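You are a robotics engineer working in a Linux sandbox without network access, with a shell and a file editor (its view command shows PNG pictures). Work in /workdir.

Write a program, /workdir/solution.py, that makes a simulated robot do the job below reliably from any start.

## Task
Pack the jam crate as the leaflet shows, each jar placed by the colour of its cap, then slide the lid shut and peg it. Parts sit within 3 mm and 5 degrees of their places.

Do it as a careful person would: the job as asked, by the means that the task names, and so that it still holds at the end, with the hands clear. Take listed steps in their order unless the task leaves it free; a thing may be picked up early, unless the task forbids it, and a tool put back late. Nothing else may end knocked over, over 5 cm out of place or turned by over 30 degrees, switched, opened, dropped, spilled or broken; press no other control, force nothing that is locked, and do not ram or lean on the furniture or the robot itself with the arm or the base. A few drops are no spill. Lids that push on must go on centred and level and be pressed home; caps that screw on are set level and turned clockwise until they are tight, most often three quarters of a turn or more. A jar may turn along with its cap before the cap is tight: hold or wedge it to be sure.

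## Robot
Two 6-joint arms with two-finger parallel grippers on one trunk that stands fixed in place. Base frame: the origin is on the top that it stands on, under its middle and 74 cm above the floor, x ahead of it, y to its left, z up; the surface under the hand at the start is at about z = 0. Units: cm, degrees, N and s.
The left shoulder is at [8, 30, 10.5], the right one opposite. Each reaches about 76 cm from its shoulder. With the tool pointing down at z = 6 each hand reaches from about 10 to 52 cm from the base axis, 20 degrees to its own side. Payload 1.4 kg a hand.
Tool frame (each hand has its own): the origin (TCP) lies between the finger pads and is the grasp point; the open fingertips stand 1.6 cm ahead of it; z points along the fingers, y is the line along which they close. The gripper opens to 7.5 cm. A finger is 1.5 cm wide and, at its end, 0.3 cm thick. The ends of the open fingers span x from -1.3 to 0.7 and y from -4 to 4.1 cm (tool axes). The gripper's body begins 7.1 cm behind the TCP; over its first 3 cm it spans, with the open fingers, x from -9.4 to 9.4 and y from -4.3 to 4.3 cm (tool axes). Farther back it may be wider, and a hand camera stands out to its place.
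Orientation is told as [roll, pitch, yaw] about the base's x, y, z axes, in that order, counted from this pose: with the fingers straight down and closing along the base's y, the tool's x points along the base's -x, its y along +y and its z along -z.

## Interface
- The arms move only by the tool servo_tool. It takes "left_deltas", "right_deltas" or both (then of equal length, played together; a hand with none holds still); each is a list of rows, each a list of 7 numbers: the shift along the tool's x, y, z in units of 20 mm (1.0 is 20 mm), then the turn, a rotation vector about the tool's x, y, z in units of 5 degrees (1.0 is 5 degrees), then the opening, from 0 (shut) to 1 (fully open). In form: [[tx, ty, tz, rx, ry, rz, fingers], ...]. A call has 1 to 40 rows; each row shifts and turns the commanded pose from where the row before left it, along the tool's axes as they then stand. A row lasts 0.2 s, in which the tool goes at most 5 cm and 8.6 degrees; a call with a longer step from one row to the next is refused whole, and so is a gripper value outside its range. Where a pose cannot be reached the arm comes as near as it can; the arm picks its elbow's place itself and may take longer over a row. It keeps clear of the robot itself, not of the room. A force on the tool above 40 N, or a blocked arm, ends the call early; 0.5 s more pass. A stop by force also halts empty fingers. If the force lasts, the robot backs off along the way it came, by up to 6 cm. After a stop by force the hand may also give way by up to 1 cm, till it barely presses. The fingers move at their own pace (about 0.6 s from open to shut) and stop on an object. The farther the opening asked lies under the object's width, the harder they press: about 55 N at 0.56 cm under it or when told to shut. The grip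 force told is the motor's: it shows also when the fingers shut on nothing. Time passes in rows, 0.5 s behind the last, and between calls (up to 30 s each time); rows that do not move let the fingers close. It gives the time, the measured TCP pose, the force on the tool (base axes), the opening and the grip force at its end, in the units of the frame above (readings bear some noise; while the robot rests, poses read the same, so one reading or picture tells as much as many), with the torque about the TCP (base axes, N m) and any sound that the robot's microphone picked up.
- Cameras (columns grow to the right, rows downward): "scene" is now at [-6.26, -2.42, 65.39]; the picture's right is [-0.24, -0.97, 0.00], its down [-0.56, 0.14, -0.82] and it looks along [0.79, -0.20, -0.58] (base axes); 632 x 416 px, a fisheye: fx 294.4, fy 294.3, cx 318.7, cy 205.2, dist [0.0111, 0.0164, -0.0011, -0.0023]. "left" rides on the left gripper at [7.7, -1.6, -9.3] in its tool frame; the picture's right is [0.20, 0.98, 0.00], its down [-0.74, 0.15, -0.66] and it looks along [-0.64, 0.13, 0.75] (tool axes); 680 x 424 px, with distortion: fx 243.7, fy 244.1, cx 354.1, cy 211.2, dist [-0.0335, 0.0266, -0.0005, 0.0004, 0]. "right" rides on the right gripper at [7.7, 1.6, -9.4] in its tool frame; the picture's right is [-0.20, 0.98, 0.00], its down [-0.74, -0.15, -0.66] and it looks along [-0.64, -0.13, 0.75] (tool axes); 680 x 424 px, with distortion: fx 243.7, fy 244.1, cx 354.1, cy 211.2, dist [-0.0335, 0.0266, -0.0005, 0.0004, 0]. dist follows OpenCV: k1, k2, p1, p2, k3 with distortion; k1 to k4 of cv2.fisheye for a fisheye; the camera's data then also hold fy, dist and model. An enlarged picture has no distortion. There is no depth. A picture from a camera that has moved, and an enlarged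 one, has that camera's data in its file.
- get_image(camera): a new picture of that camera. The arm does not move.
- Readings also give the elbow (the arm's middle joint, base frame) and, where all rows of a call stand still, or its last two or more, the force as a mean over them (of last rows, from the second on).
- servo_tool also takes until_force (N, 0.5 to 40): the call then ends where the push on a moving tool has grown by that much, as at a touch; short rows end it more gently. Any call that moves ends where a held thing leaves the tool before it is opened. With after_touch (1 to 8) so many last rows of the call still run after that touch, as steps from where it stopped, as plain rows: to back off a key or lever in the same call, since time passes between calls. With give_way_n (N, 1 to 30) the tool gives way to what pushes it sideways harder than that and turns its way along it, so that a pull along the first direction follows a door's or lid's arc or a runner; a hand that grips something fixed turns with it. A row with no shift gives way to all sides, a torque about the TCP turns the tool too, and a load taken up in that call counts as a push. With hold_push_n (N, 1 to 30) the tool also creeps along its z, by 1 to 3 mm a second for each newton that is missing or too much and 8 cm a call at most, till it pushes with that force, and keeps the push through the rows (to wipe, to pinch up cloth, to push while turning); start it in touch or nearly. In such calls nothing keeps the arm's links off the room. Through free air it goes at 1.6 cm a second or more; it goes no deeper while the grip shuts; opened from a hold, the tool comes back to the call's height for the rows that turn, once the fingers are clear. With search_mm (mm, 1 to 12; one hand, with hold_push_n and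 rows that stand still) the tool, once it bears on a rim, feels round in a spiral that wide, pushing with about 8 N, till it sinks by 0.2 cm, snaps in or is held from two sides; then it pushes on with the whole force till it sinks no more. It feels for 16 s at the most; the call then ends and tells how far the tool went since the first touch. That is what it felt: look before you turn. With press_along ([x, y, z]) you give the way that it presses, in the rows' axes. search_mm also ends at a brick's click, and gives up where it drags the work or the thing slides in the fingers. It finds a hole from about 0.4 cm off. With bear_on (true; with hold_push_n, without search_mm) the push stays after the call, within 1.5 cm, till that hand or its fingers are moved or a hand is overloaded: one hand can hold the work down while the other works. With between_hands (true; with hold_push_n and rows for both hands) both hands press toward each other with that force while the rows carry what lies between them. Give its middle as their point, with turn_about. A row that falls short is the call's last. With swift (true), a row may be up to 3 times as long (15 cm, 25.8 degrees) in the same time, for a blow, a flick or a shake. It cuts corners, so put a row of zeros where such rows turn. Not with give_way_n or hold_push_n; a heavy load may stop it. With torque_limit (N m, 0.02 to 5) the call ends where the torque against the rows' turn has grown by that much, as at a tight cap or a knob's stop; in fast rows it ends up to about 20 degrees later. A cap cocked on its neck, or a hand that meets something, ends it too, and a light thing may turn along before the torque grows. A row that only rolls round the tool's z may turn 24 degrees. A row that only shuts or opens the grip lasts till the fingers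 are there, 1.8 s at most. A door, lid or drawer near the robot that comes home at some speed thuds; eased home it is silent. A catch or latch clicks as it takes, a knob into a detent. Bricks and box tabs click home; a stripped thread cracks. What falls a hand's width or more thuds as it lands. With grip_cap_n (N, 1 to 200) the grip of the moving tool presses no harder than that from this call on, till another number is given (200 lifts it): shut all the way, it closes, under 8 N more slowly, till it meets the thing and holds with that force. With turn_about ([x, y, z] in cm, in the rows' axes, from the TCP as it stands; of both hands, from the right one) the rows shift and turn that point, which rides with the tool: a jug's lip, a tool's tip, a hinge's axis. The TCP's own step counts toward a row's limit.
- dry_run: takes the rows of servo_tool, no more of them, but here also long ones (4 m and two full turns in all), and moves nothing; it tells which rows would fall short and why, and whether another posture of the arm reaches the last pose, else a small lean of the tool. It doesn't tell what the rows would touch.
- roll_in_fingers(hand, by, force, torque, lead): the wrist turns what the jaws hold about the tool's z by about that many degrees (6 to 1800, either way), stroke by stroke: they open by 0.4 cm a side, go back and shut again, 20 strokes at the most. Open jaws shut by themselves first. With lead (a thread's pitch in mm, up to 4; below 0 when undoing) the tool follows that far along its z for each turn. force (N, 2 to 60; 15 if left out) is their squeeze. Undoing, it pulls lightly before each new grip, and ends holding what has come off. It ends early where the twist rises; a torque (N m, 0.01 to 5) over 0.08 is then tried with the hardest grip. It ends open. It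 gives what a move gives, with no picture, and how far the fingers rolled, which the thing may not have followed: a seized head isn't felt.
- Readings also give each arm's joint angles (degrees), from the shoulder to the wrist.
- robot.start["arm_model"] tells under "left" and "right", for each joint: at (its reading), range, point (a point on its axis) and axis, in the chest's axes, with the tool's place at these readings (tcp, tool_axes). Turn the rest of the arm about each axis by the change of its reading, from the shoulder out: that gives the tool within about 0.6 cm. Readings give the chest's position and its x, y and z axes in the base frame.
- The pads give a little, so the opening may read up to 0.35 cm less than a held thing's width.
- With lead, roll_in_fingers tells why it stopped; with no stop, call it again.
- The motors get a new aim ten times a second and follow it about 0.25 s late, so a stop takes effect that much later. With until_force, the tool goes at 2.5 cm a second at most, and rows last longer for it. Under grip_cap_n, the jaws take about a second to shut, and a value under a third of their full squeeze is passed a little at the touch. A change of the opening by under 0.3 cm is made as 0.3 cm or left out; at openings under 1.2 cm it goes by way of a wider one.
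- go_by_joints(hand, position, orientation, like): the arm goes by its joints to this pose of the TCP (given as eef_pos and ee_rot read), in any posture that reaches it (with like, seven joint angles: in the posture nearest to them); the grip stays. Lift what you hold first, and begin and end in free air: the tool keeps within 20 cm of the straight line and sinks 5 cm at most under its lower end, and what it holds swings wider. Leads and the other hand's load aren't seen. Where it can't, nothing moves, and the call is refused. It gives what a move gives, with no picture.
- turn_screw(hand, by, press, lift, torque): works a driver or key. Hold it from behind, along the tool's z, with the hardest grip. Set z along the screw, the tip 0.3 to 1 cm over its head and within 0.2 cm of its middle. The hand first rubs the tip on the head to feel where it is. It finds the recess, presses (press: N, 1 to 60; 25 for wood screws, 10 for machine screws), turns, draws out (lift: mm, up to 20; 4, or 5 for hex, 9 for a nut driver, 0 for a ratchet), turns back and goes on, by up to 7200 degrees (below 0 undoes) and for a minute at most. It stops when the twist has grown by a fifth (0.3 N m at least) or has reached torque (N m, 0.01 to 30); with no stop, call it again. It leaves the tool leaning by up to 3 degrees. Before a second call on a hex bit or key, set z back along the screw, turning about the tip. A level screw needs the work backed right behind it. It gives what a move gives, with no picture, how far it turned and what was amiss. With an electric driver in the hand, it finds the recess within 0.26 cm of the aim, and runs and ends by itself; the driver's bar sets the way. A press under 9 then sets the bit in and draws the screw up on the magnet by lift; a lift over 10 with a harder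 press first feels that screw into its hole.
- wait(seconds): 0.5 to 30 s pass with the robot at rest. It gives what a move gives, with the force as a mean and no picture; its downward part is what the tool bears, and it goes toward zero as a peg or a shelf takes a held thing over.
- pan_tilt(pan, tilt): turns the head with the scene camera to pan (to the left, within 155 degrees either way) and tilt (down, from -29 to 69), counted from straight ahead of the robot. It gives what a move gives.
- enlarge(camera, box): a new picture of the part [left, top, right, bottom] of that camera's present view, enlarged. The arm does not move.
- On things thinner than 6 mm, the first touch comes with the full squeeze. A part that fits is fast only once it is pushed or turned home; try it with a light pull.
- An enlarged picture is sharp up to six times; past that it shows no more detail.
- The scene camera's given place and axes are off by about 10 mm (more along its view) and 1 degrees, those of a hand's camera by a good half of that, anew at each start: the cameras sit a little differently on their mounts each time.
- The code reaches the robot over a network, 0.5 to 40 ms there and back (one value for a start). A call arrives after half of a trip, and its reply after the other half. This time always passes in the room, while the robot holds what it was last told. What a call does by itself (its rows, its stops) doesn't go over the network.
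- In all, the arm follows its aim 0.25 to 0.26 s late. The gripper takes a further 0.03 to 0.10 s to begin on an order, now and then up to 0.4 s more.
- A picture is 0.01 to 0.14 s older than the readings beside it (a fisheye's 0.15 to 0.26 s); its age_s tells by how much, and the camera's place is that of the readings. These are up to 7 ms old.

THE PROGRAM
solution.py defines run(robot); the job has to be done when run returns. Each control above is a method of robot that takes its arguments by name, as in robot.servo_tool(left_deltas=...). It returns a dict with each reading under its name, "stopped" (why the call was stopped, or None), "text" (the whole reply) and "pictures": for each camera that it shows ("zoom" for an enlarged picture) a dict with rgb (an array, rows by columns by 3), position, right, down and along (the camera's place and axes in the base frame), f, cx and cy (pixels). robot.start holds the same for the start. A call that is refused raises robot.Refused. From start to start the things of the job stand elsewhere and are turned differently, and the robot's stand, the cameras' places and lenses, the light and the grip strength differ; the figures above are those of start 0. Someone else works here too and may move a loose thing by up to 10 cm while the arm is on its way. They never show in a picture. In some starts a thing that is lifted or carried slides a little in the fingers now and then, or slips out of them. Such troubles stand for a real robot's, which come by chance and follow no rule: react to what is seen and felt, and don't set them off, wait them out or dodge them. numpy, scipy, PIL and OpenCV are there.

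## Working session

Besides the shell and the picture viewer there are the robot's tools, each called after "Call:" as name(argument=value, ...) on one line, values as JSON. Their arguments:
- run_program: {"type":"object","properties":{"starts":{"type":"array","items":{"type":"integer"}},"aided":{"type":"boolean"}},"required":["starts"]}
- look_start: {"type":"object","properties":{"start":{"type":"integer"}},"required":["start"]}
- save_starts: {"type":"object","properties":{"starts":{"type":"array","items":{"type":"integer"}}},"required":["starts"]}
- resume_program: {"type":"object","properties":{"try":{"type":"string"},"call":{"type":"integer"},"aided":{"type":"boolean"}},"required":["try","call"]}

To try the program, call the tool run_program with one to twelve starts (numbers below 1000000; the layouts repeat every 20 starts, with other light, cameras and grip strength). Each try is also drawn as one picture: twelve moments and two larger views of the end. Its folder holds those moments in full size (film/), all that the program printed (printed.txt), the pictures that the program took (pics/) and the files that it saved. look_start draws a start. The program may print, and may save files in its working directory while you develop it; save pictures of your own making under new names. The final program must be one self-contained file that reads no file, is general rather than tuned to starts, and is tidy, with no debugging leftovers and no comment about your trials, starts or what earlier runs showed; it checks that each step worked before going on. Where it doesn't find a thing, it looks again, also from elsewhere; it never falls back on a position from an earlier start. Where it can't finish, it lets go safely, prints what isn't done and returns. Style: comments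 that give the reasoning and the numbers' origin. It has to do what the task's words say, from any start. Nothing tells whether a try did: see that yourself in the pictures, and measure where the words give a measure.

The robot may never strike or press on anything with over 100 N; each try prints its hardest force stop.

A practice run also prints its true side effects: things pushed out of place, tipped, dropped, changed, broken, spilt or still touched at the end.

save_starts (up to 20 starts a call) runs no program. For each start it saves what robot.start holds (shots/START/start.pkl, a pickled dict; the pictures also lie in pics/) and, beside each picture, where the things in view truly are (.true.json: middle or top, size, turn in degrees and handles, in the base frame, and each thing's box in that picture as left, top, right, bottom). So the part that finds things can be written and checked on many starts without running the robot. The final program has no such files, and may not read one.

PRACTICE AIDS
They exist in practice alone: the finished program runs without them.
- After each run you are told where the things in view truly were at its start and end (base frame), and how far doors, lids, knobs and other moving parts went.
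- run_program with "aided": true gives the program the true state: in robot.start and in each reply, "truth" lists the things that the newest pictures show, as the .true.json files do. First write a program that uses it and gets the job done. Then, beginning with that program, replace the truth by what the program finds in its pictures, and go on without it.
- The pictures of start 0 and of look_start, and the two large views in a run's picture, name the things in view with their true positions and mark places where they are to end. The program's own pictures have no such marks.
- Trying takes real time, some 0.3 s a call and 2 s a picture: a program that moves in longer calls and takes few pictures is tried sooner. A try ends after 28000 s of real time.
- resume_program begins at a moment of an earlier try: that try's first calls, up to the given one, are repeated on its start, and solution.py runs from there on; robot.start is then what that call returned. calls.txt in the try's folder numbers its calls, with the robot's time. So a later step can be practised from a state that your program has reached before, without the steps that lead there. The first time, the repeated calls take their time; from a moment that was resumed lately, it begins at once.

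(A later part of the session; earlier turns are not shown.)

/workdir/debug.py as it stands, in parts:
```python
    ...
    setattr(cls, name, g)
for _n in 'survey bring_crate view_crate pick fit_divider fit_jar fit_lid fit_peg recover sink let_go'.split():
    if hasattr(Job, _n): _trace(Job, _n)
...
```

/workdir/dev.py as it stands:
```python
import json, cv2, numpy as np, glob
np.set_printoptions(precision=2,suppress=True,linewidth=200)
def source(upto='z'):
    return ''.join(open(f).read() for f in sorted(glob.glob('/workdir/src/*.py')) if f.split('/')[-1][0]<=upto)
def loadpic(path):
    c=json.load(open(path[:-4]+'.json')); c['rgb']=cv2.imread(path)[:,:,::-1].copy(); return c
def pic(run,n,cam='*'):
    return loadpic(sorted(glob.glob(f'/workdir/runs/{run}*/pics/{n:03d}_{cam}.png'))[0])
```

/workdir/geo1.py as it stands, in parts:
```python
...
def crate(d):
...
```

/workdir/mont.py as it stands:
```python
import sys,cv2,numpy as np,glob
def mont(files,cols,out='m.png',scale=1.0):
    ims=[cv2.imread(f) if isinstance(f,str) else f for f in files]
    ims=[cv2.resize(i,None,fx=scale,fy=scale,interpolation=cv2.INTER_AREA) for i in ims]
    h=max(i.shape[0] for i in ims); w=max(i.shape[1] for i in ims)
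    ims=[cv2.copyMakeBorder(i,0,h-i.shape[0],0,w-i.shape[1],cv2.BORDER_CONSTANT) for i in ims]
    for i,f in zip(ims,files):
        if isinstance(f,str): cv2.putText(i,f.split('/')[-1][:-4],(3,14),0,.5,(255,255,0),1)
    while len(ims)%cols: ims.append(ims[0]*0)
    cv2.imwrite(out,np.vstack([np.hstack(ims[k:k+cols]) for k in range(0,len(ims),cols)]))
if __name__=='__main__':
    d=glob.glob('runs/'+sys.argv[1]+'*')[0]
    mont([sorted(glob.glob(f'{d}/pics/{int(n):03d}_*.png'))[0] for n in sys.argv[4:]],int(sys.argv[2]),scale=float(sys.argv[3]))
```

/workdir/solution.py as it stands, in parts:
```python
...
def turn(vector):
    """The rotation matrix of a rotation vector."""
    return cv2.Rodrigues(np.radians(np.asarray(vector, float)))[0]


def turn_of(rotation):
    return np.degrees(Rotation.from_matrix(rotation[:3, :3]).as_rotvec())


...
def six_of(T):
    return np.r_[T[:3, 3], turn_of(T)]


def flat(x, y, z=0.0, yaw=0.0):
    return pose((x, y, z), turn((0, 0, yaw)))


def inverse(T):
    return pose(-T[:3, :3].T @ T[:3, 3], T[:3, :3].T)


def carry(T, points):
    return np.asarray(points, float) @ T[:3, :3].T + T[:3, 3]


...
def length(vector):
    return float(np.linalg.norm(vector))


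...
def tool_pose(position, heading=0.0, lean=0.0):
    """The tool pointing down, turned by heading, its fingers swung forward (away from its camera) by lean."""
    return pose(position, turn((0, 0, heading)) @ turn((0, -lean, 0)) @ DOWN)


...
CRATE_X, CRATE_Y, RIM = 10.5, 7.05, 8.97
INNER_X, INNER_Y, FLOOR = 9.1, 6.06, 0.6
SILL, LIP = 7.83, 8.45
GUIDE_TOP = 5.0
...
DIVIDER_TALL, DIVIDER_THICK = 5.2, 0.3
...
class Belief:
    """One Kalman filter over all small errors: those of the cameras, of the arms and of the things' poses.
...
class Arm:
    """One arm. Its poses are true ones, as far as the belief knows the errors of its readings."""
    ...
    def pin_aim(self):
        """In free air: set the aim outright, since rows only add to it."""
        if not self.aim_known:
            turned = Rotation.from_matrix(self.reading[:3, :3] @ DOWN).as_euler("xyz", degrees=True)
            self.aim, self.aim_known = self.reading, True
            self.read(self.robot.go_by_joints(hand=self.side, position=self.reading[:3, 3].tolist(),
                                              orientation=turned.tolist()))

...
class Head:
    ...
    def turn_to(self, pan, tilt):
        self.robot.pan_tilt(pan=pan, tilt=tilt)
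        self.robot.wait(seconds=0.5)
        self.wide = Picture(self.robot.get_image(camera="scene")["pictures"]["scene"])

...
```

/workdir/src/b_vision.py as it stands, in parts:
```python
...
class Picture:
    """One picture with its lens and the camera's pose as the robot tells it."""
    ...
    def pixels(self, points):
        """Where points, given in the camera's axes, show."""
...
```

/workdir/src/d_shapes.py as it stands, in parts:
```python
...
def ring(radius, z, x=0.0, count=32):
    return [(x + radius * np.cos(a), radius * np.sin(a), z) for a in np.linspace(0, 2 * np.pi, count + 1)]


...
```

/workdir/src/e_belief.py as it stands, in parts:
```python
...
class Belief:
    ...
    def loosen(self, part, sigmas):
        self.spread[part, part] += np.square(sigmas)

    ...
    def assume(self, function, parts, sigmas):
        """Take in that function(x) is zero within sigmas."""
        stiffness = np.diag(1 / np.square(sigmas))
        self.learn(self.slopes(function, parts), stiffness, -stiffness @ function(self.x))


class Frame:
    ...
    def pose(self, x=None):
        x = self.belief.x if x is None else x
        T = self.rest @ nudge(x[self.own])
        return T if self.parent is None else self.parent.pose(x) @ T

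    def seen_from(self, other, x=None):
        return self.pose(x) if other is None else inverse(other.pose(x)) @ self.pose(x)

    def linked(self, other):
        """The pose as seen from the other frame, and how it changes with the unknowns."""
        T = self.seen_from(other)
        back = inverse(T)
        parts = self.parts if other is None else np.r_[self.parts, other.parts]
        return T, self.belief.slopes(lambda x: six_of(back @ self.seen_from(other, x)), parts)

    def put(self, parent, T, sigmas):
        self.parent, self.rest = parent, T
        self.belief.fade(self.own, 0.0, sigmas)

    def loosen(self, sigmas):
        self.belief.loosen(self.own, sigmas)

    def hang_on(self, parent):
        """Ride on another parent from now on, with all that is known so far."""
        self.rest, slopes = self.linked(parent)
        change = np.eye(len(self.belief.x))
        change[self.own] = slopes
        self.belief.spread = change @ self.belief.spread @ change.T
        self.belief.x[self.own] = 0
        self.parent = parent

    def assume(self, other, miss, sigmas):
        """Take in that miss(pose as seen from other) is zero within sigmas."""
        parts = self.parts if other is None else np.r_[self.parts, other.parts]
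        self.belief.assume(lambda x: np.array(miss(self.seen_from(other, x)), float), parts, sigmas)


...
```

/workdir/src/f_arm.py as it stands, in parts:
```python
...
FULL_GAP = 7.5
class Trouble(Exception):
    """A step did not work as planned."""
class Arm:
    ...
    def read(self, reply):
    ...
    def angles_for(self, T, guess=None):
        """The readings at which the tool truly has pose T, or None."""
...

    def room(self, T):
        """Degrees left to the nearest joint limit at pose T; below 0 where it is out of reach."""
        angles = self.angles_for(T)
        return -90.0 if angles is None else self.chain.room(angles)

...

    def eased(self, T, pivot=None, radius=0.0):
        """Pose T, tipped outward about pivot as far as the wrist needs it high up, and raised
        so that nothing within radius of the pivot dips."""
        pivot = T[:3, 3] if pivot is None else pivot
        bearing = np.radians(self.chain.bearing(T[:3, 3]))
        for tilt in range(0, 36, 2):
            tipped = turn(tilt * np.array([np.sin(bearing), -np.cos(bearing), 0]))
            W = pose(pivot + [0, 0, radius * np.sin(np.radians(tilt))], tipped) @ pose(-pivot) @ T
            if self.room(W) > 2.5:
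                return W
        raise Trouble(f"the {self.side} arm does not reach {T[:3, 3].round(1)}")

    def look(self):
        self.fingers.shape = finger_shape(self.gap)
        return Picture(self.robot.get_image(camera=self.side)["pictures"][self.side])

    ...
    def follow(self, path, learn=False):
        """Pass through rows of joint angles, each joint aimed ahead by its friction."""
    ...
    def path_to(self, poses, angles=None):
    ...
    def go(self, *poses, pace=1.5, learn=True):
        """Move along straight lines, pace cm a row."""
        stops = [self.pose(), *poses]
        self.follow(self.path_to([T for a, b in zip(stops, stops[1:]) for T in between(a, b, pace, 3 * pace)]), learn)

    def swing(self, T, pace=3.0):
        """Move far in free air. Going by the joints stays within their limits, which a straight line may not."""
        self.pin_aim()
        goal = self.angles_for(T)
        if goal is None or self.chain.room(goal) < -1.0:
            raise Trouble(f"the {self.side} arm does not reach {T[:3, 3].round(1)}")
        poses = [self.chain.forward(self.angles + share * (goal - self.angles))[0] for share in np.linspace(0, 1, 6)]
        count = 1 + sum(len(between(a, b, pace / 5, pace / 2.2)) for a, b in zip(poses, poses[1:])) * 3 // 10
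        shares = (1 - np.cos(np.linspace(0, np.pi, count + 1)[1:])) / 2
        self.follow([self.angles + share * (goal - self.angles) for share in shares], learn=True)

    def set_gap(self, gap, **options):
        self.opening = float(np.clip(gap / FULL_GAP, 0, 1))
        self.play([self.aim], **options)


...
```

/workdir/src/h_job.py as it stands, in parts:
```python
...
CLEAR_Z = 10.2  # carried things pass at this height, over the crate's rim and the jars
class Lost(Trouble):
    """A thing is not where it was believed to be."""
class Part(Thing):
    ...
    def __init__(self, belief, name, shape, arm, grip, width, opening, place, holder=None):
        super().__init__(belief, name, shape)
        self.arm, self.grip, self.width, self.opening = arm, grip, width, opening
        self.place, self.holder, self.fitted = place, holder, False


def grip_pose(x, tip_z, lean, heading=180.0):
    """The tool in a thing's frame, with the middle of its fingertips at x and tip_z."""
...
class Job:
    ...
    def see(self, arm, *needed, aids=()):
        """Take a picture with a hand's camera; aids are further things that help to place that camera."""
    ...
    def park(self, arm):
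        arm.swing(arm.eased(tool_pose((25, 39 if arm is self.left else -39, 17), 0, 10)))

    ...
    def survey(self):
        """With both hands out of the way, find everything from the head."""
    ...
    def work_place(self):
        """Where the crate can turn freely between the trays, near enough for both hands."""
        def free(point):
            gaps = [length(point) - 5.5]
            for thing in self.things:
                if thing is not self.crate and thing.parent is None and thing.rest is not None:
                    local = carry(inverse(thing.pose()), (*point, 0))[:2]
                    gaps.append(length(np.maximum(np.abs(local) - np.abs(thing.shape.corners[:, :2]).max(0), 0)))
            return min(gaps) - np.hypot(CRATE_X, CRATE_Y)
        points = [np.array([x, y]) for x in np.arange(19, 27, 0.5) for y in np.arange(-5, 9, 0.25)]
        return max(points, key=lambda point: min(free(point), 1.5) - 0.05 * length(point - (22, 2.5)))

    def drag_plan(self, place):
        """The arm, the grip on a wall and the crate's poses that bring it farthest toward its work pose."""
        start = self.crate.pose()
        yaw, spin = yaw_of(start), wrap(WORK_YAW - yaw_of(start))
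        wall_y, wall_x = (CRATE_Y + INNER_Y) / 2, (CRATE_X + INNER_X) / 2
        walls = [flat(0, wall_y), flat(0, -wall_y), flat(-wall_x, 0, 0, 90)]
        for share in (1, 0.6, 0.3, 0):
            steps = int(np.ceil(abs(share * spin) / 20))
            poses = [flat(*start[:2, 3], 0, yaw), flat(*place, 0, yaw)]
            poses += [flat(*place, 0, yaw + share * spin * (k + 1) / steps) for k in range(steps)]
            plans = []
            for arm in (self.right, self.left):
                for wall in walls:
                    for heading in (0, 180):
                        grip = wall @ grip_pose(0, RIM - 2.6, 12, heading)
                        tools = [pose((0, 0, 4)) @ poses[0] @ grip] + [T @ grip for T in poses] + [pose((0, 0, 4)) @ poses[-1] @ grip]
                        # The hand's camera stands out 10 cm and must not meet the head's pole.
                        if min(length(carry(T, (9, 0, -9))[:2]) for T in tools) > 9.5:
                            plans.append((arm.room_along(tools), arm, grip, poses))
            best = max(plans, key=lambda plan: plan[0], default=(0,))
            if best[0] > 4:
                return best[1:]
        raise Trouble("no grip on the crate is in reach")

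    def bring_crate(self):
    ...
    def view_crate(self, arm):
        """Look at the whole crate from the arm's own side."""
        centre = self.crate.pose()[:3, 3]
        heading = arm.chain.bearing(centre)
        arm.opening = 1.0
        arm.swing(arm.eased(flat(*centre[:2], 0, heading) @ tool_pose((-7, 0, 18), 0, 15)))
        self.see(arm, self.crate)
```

```bash
cd /workdir && python3 - <<'EOF'
s=open('src/f_arm.py').read()
a=s.index('    def room(self, T):'); b=s.index('    def eased(')
s=s[:a]+'''    def room(self, *poses):
        """The least room on the way through these poses, in degrees to a joint limit; below 0 if out of reach.

        The hand's camera has to stay 9.5 cm from the axes of the head's pole and of the arm's own foot.
        """
        angles, least = None, 90.0
        for T in poses:
            angles = self.angles_for(T, angles)
            if angles is None or self.chain.room(angles) < 0:
                return -90.0
            camera = carry(T, (8.5, 0, -9.3))[:2]
            least = min(least, self.chain.room(angles), 10 * (min(length(camera), length(camera - self.chain.foot)) - 9.5))
        return least

'''+s[b:]
open('src/f_arm.py','w').write(s)
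s=open('src/h_job.py').read()
a=s.index("                        # The hand's camera stands out"); b=s.index("            best = max(plans")
s=s[:a]+"                        plans.append((arm.room(*tools), arm, grip, poses))\n"+s[b:]
s=s.replace(", default=(0,))",")")
open('src/h_job.py','w').write(s)
EOF
cat > src/i_steps.py <<'EOF'

    # ------------------------------------------------------------ picking up

    def aids_for(self, part):
        """Large things near a part, which tell where the camera is before the part itself is sought."""
        if part in self.jars:
            return [self.jar_tray] + [jar for jar in self.jars if jar is not part and not jar.fitted]
        return [self.parts_tray] + [other for other in (self.lid,) if other is not part and not other.fitted]

    def approach(self, part, T):
        """The tool's poses for a part at T: a first look from 8 cm, a second just over it, and the grip."""
        grip = T @ part.grip
        back = -grip[:3, 0] * [1, 1, 0]
        return [part.arm.eased(pose((0, 0, 8.5) - 2 * back) @ grip), pose((0, 0, 3.0)) @ grip, grip]

    def choose_grip(self, part):
        """Turn a symmetrical part's frame so that its grip lies best in reach."""
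        def merit(spin):
            try:
                return min(part.arm.room(*self.approach(part, part.pose() @ flat(0, 0, 0, spin))[::-1][:2]), 15) - abs(spin) / 100
            except Trouble:
                return -180
        spins = (0,) if part is self.lid else (0, 180) if "divider" in part.name else range(-160, 181, 20)
        part.respin(max(spins, key=merit))

    def pick(self, part):
        arm = part.arm
        self.choose_grip(part)
        arm.opening = part.opening / FULL_GAP
        arm.swing(self.approach(part, part.pose())[0])
        self.see(arm, part, aids=self.aids_for(part))
        arm.go(self.approach(part, part.pose())[1])
        self.see(arm, part)
        arm.go(part.pose() @ part.grip, pace=0.8)
        arm.settle(part.pose() @ part.grip, 0.15)
        self.see(arm, part)
        arm.set_gap(0)
        if abs(arm.gap - part.width + 0.1) > 0.25 + 0.03 * part.width:
            raise Lost(f"the fingers missed the {part.name}")
        self.take_in_hand(part)
        arm.go(pose((0, 0, 2.6)) @ arm.pose(), pace=0.8, learn=False)
        foot = part.pose()[:3, 3]
        rise = pose((0, 0, CLEAR_Z - foot[2]))
        arm.go(arm.eased(rise @ arm.pose(), carry(rise, foot), part.radius))
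        self.see(arm, part)

    def take_in_hand(self, part):
        """The shut fingers centre a part and lay it flat against their pads."""
        arm = part.arm
        arm.held = part
        part.hang_on(arm)
        part.loosen([0.04, 0.3, 0.04, 2.0, 0.4, 0.01 if part.round else 2.0])
        middle = carry(part.grip, (0, 0, 1.0))
        part.assume(arm, lambda T: (carry(T, middle)[1], T[1, 2], 0 if part.round else T[1, 0]), (0.04, 0.01, 0.006))

    # ------------------------------------------------------------ putting in

    def tool_for(self, part, offset):
        """The tool's pose that has the held part at its place, moved by offset (six numbers, the crate's axes)."""
        T = pose(part.place[:3, 3] + offset[:3], turn(offset[3:]) @ part.place[:3, :3])
        return self.crate.pose() @ T @ inverse(part.seen_from(part.arm))

    def offset(self, part):
        """How far a part is from its place: a shift and a turn in the crate's axes."""
        T = part.seen_from(self.crate)
        return np.r_[T[:3, 3] - part.place[:3, 3], turn_of(T[:3, :3] @ part.place[:3, :3].T)]

    def hover(self, part, offset):
        T = self.tool_for(part, np.array(offset, float))
        return part.arm.eased(T, (T @ part.seen_from(part.arm))[:3, 3], part.radius)

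    def bring(self, part):
        """Carry a part over its place, stopping short of it where the camera has all the crate in view."""
        arm = part.arm
        over = self.hover(part, (0, 0, CLEAR_Z - part.place[2, 3], 0, 0, 0))
        arm.swing(pose(3 * over[:3, 0] * [1, 1, 0]) @ over, pace=2.2)
        self.see(arm, part, self.crate)

    def line_up(self, part, height, tolerance, shift=(0, 0)):
        """Hold a part over its place till it looks to be within tolerance of the way down."""
        arm, goal = part.arm, np.array([*shift, height, 0, 0, 0])
        arm.go(self.hover(part, goal), pace=0.8)
        self.see(arm, part, self.crate)
        arm.settle(self.hover(part, goal), tolerance, part.radius)

    def sink(self, part, height, sway, shift=(0, 0)):
        """Lower a part past an edge at this height over its place; if it catches, rub it about on that edge.

        The arm is a spring of 2 N per mm, so aiming 7 mm beyond the edge presses with 14 N at most.
        """
        arm = part.arm
        goal = np.array([*shift, height - 0.7, 0, 0, 0])
        arm.go(self.tool_for(part, goal), pace=0.4, learn=False)
        for size in (0.6, 1.0, 1.0, 1.4, 1.8, None):
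            now = self.offset(part)
            if now[2] + part.radius * np.radians(length(now[3:5])) / 2 < height - 0.33:
                return
            if size is None:
                raise Trouble(f"the {part.name} does not go in")
            goal[2] = max(height - 0.7, now[2] - 0.45)
            phases = np.linspace(0, 2 * np.pi, 31)[1:]
            rubs = [goal + size * np.array([sway[0] * np.sin(2 * a), sway[1] * np.sin(3 * a), 0, 0, 0, sway[2] * np.sin(a)])
                    for a in phases]
            arm.follow(arm.path_to([self.tool_for(part, rub) for rub in rubs]))
            goal[2] = height - 0.7
            arm.go(self.tool_for(part, goal), pace=0.4, learn=False)

    def seat(self, part, shift=(0, 0)):
        """Set a part down on its place with a light push."""
        part.arm.go(self.tool_for(part, np.array([*shift, -0.25, 0, 0, 0])), pace=0.6, learn=False)
        if self.offset(part)[2] > 0.3:
            raise Trouble(f"the {part.name} does not go down")

    def let_go(self, part, gap):
        arm = part.arm
        arm.set_gap(gap)
        arm.held = None
        part.put(self.crate, part.place, [0.15, 0.15, 0.1, 0.5, 0.5, 0.01 if part.round else 0.7])
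        self.crate.loosen([0.1, 0.1, 0, 0, 0, 0.5])
        arm.go(pose((0, 0, 2.5)) @ arm.pose(), pace=0.8, learn=False)
        T = arm.pose()
        arm.go(arm.eased(pose((0, 0, 16 - T[2, 3]) + 4 * T[:3, 0] * [1, 1, 0]) @ T))
        self.see(arm, self.crate, part)
        part.fitted = True

    def fit_divider(self, part):
        self.pick(part)
        self.bring(part)
        is_long = part is self.long
        self.line_up(part, RIM - FLOOR + 0.6, 0.15)
        self.peek()
        self.sink(part, (SILL if is_long else RIM) - FLOOR - 0.3, (0.2, 0.2, 0))
        edge = GUIDE_TOP - FLOOR if is_long else DIVIDER_TALL
        self.crate.loosen([0.1, 0.1, 0, 0, 0, 0.5])
        self.line_up(part, edge + 0.45, 0.08)
        self.peek()
        self.sink(part, edge, (0, 0.25, 1.3) if is_long else (0.25, 0.1, 0))
        self.sink(part, DIVIDER_TALL / 2, (0.1, 0.25, 0))
        self.seat(part)
        self.let_go(part, part.opening)

    def peek(self):
        self.head.look(self.crate.pose()[:2, 3], 13)

    def fit_jar(self, part):
        self.pick(part)
        self.bring(part)
        # At the closed end the wall reaches higher than the finger beside it has room for.
        shift = (0.12 if part.place[0, 3] < -1 else 0, 0)
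        self.line_up(part, RIM - FLOOR + 0.6, 0.15, shift)
        self.sink(part, RIM - FLOOR - 0.3, (0.2, 0.2, 0), shift)
        self.line_up(part, DIVIDER_TALL + 0.5, 0.12, shift)
        self.sink(part, DIVIDER_TALL - 0.2, (0.25, 0.25, 0), shift)
        self.seat(part, shift)
        self.let_go(part, part.width + 0.5)
EOF
python3 - <<'EOF'
s=open('/workdir/src/h_job.py').read()
s=s.replace('''        self.place, self.holder, self.fitted = place, holder, False
''','''        self.place, self.holder, self.fitted = place, holder, False
        self.round = bool(shape.drums)
        self.radius = float(np.abs(shape.corners[:, :2]).max())
''')
open('/workdir/src/h_job.py','w').write(s)
s=open('/workdir/src/e_belief.py').read()
s=s.replace('''    def hang_on(self, parent):
        """Ride on another parent from now on, with all that is known so far."""
        self.rest, slopes = self.linked(parent)
        change''','''    def respin(self, angle):
        """Turn the frame of a symmetrical thing about its z."""
        spin = flat(0, 0, 0, angle)
        self.rebase(self.parent, self.seen_from(self.parent) @ spin,
                    np.kron(np.eye(2), spin[:3, :3].T) @ self.linked(self.parent)[1])

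    def hang_on(self, parent):
        """Ride on another parent from now on, with all that is known so far."""
        self.rebase(parent, *self.linked(parent))

    def rebase(self, parent, rest, slopes):
        change''').replace('''        self.belief.x[self.own] = 0
        self.parent = parent
''','''        self.belief.x[self.own] = 0
        self.parent, self.rest = parent, rest
''')
open('/workdir/src/e_belief.py','w').write(s)
s=open('/workdir/src/f_arm.py').read()
s=s.replace('''    def swing(self''','''    def settle(self, T, tolerance, radius=3.0):
        """Try for a pose till it is met within tolerance; the joints stick and jump by about 1 mm."""
        for _ in range(4):
            miss = six_of(inverse(self.pose()) @ T)
            if length(np.r_[miss[:3], radius * np.radians(miss[3:]) / 2]) < tolerance:
                return
            self.go(T)

    def swing(self''')
open('/workdir/src/f_arm.py','w').write(s)
EOF
sed -i "s/'survey bring_crate view_crate pick fit_divider fit_jar fit_lid fit_peg recover sink let_go'/'survey bring_crate view_crate pick bring line_up fit_divider fit_jar fit_lid fit_peg recover sink seat let_go'/" debug.py
cat > e3.py <<'EOF'

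def run(robot):
    j=Job(robot); j.survey(); j.bring_crate()
    for p in (j.long,*j.shorts): j.fit_divider(p)
    j.park(j.right); j.view_crate(j.left)
    for p in j.jars: j.fit_jar(p)
EOF
cat src/*.py e3.py debug.py > solution.py; python3 mock.py 16 18 3
```

```text
                                                                                                               ~^^^^^^^^^^^^^^^
  File "/workdir/solution.py", line 1269, in let_go
    arm.go(arm.eased(pose((0, 0, 16 - T[2, 3]) + 4 * T[:3, 0] * [1, 1, 0]) @ T))
           ~~~~~~~~~^^^^^^^^^^^^^^^^^^^^^^^^^^^^^^^^^^^^^^^^^^^^^^^^^^^^^^^^^^^
  File "/workdir/solution.py", line 762, in eased
    raise Trouble(f"the {self.side} arm does not reach {T[:3, 3].round(1)}")
Trouble: the right arm does not reach [15.7  6.  16. ]

layout 16 robot time 116 calls 59 pics 35 cpu 4
    over = self.hover(part, (0, 0, CLEAR_Z - part.place[2, 3], 0, 0, 0))
  File "/workdir/solution.py", line 1217, in hover
    return part.arm.eased(T, (T @ part.seen_from(part.arm))[:3, 3], part.radius)
           ~~~~~~~~~~~~~~^^^^^^^^^^^^^^^^^^^^^^^^^^^^^^^^^^^^^^^^^^^^^^^^^^^^^^^
  File "/workdir/solution.py", line 762, in eased
    raise Trouble(f"the {self.side} arm does not reach {T[:3, 3].round(1)}")
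Trouble: the right arm does not reach [19.5  1.1 15.2]

layout 18 robot time 69 calls 39 pics 25 cpu 2
                                                                                                               ~^^^^^^^^^^^^^^^
  File "/workdir/solution.py", line 1269, in let_go
    arm.go(arm.eased(pose((0, 0, 16 - T[2, 3]) + 4 * T[:3, 0] * [1, 1, 0]) @ T))
           ~~~~~~~~~^^^^^^^^^^^^^^^^^^^^^^^^^^^^^^^^^^^^^^^^^^^^^^^^^^^^^^^^^^^
  File "/workdir/solution.py", line 762, in eased
    raise Trouble(f"the {self.side} arm does not reach {T[:3, 3].round(1)}")
Trouble: the right arm does not reach [19.7  0.2 16. ]

layout 3 robot time 118 calls 64 pics 40 cpu 4
```

```bash
cd /workdir && cat > e4.py <<'EOF'

def run(robot):
    b=Belief(); R,L=Arm(robot,b,'right'),Arm(robot,b,'left')
    def probe(a,poses):
        rows=[]; aim=a.aim
        for T in poses:
            d=six_of(inverse(aim)@T); rows.append([*map(float,d[:3]/2),*map(float,d[3:]/5),.3]); aim=T
        t=robot.dry_run(**{a.side+'_deltas':rows})['text']; print(a.side,poses[1][:3,3],'::',t[:330].replace('\n',' | '))
    for a in (R,L): a.pin_aim()
    for z in (6,15):
        probe(R,[tool_pose((28,0,12),0,20)]+[tool_pose((x,0,z),0,20) for x in range(24,10,-1)])
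        probe(L,[tool_pose((30,27,12),0,20)]+[tool_pose((x,27,z+2),0,20) for x in range(28,12,-1)])
    probe(R,[tool_pose((28,-20,12),90,15)]+[tool_pose((x,-24,10),90,15) for x in range(24,10,-1)])
    print(robot.start['arm_model'].keys())
    H=Head(robot,b); H.turn_to(0,69); H.look((0,0),12)
    R.swing(tool_pose((22,-20,17),170-90,35)); R.swing(tool_pose((20,-14,17),140,35)); R.look()
EOF
cat src/[a-g]*.py e4.py > solution.py
```

```text
(no output)
```

Call:
run_program(starts=[18], aided=true)

```text
start 18: the program crashed; ended at 8 s after 12 calls; force stops 0; side effects: none; picture: runs/011_start18/film.png
truly, at the start (base frame, cm): jam crate middle [23.5, -1.9, 4.5], turned -178.0 degrees; long divider middle [39.0, -30.0, 3.0], turned -90.0 degrees; short divider middle [33.5, -23.2, 3.0], turned -90.0 degrees; short divider middle [33.5, -36.8, 3.0], turned -90.0 degrees; strawberry jam jar middle [28.0, 16.6, 3.8], turned -125.0 degrees; quince jam jar middle [36.8, 25.4, 3.8], turned -111.0 degrees; plum jam jar middle [19.2, 16.6, 3.8], turned -97.0 degrees; gooseberry jam jar middle [36.8, 16.6, 3.8], turned -83.0 degrees; apricot jam jar middle [19.2, 25.4, 3.8], turned -69.0 degrees; blueberry jam jar middle [28.0, 25.4, 3.8], turned -55.0 degrees; sliding lid middle [23.0, -27.8, 3.0], turned -90.0 degrees; green tray middle [28.5, -30.0, 1.1], turned -90.0 degrees; green tray middle [28.0, 21.0, 0.8], turned -90.0 degrees; yellow t-shirt middle [38.7, 48.6, 3.4], its own corners (two of the hem, then the upper outer ends) [[38.7, 41.7, 0.2], [38.7, 47.4, 0.1], [48.0, 51.5, 0.1], [30.5, 42.7, 0.5]], the middle of its top edge [39.2, 57.7, 0.2], 21% lying open; jam crate leaflet middle [54.8, 0.0, 13.3], turned -89.0 degrees
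truly, at the end (base frame, cm): jam crate middle [23.5, -1.9, 4.5], turned -178.0 degrees; long divider middle [39.0, -30.0, 3.0], turned -90.0 degrees; short divider middle [33.5, -23.2, 3.0], turned -90.0 degrees; short divider middle [33.5, -36.8, 3.0], turned -90.0 degrees; strawberry jam jar middle [28.0, 16.6, 3.8], turned -125.0 degrees; quince jam jar middle [36.8, 25.4, 3.8], turned -111.0 degrees; plum jam jar middle [19.2, 16.6, 3.8], turned -97.0 degrees; gooseberry jam jar middle [36.8, 16.6, 3.8], turned -83.0 degrees; apricot jam jar middle [19.2, 25.4, 3.8], turned -69.0 degrees; blueberry jam jar middle [28.0, 25.4, 3.8], turned -55.0 degrees; sliding lid middle [23.0, -27.8, 3.0], turned -90.0 degrees; lid peg middle [22.5, -40.8, 2.3], turned -90.0 degrees; green tray middle [28.0, 21.0, 0.8], turned -90.0 degrees; green tray middle [28.5, -30.0, 1.1], turned -90.0 degrees; yellow t-shirt middle [38.7, 48.6, 3.4], its own corners (two of the hem, then the upper outer ends) [[38.7, 41.7, 0.2], [38.7, 47.4, 0.1], [48.0, 51.5, 0.1], [30.5, 42.7, 0.5]], the middle of its top edge [39.2, 57.7, 0.2], 21% lying open; jam crate leaflet middle [54.8, 0.0, 13.3], turned -89.0 degrees
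right [24.  0.  6.] :: right hand would fall short: row 13, 14, 15 (row 13: the arm would meet the robot's body; short by 0.9 cm and 0.0 degrees; no clear posture reaches the last pose from here; it does with the tool turned by [-14.0, 0.0, -5.0] degrees about the base axes)
left [28. 27.  8.] :: left hand would fall short: row 11, 12, 13, 14, 15, 16, 17 (row 11: the arm would meet the robot's body; short by 1.2 cm and 0.0 degrees; no clear posture reaches the last pose from here; it does with the tool turned by [0.0, 30.0, 0.0] degrees about the base axes)
right [24.  0. 15.] :: every row is in reach
left [28. 27. 17.] :: left hand would fall short: row 17 (row 17: joint 4 at its end (1 is at the shoulder); short by 0.9 cm and 0.0 degrees; no clear posture reaches the last pose from here; it does with the tool turned by [-10.0, -11.0, -4.0] degrees about the base axes)
right [ 24. -24.  10.] :: right hand would fall short: row 11, 12, 13, 14, 15 (row 11: the arm would meet the robot's body; short by 0.4 cm and 0.0 degrees; no clear posture reaches the last pose from here)
dict_keys(['left', 'right'])
Traceback (most recent call last):
  File "solution.py", line 936, in run
    R.swing(tool_pose((22,-20,17),170-90,35)); R.swing(tool_pose((20,-14,17),140,35)); R.look()
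                                               ~~~~~~~^^^^^^^^^^^^^^^^^^^^^^^^^^^^^^^
  File "solution.py", line 841, in swing
    raise Trouble(f"the {self.side} arm does not reach {T[:3, 3].round(1)}")
<run_path>.Trouble: the right arm does not reach [ 20. -14.  17.]
```

```bash
cd /workdir && python3 - <<'EOF'
from dev import *
exec(source('g'))
from mont import mont
import glob
print(sorted(glob.glob('runs/011*/pics/*png')))
p=Picture(pic('009_start16',9)); im=p.rgb[:,:,::-1].copy()
for r,z in ((5.5,0),(2,5),(2,20)):
    for u in p.pixels(carry(inverse(p.told),ring(r,z))): cv2.circle(im,tuple(int(v) for v in u),1,(255,255,0),-1)
mont([cv2.resize(im[330:560,200:430],None,fx=2,fy=2),'runs/005_start3/pics/025_right.png'],2)
EOF
```

```text
['runs/011_start18/pics/000_left.png', 'runs/011_start18/pics/000_right.png', 'runs/011_start18/pics/000_scene.png', 'runs/011_start18/pics/010_scene.png', 'runs/011_start18/pics/011_zoom.png']
```

View /workdir/m.png

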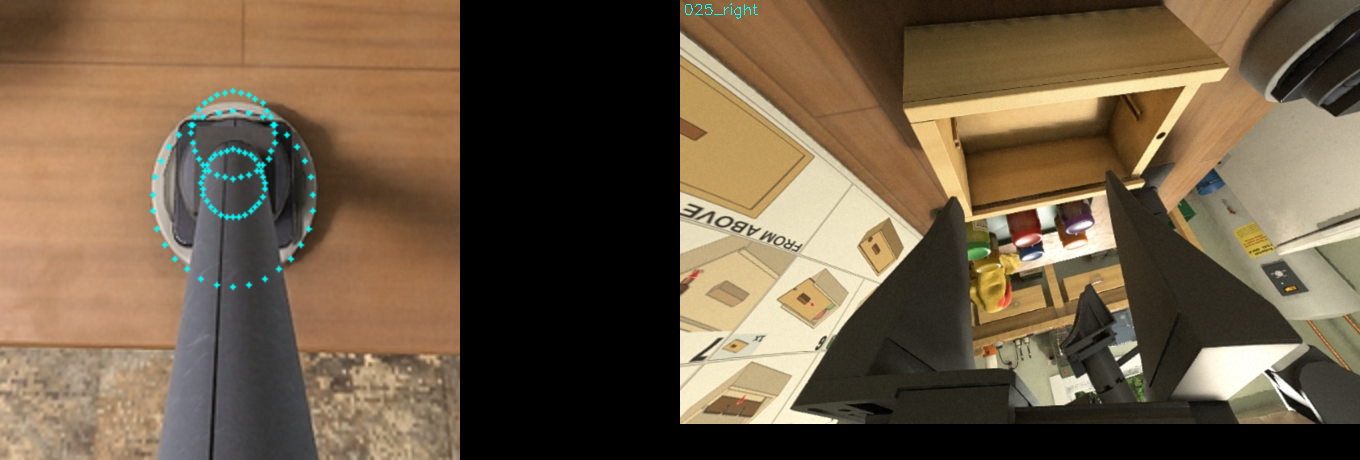

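```bash
cd /workdir && python3 - <<'EOF'
s=open('src/f_arm.py').read()
s=s.replace("The hand's camera has to stay 9.5 cm from the axes of the head's pole and of the arm's own foot.","The hand and its camera also have to stay clear of the head's pole and of the arm's own foot.")
s=s.replace("""            least = min(least, self.chain.room(angles), 10 * (min(length(camera), length(camera - self.chain.foot)) - 9.5))
""","""            gap = min(length(camera) - 5.5, length(camera - self.chain.foot) - 7, length(T[:2, 3] - self.chain.foot) - 13)
            least = min(least, self.chain.room(angles), 10 * gap)
""")
open('src/f_arm.py','w').write(s)
s=open('src/h_job.py').read()
s=s.replace("np.arange(19, 27, 0.5)","np.arange(22, 27, 0.5)").replace("point - (22, 2.5)","point - (23, 2.5)")
open('src/h_job.py','w').write(s)
s=open('src/i_steps.py').read()
s=s.replace("+ 4 * T[:3, 0] * [1, 1, 0]","+ 2.5 * T[:3, 0] * [1, 1, 0]").replace("pose(3 * over[:3, 0]","pose(2.5 * over[:3, 0]")
s=s.replace("""[part.arm.eased(pose((0, 0, 8.5) - 2 * back) @ grip), pose""","""[part.arm.eased(pose((0, 0, 8.5)) @ grip), pose""").replace("""        back = -grip[:3, 0] * [1, 1, 0]
""","")
open('src/i_steps.py','w').write(s)
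EOF
cat src/*.py e3.py debug.py > solution.py; python3 mock.py 16 18 3
```

```text
layout 16 robot time 306 calls 168 pics 95 cpu 13
                                                                                                               ~^^^^^^^^^^^^^^^
  File "/workdir/solution.py", line 1191, in pick
    arm.go(arm.eased(rise @ arm.pose(), carry(rise, foot), part.radius))
           ~~~~~~~~~^^^^^^^^^^^^^^^^^^^^^^^^^^^^^^^^^^^^^^^^^^^^^^^^^^^
  File "/workdir/solution.py", line 763, in eased
    raise Trouble(f"the {self.side} arm does not reach {T[:3, 3].round(1)}")
Trouble: the left arm does not reach [19.  25.  17.5]

layout 18 robot time 229 calls 132 pics 77 cpu 10
layout 3 robot time 276 calls 157 pics 90 cpu 11
```

```bash
cd /workdir && ls && wc -l src/*.py e3.py debug.py mock.py
```

```text
F.pkl
F2.pkl
debug.py
dev.py
dimfit.py
e1.py
e2.py
e3.py
e4.py
exp_base.py
exp_base2.py
f1.py
f2.py
fits.pkl
g.pkl
g2.pkl
geo1.py
geo10.py
geo11.py
geo2.py
geo3.py
geo4.py
geo5.py
geo6.py
geo7.py
geo8.py
geo9.py
k1.py
kin.py
m.png
m0.png
m12.png
m16.png
m2.png
m4.png
m8.png
mock.py
mont.py
old
pics
runs
shots
solution.py
src
start0
tl.py
truth.txt
viz.py
   58 src/a_geom.py
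  275 src/b_vision.py
   63 src/c_kin.py
  129 src/d_shapes.py
  144 src/e_belief.py
  188 src/f_arm.py
   64 src/g_find.py
  227 src/h_job.py
  154 src/i_steps.py
    6 e3.py
   70 debug.py
   72 mock.py
 1450 total
```

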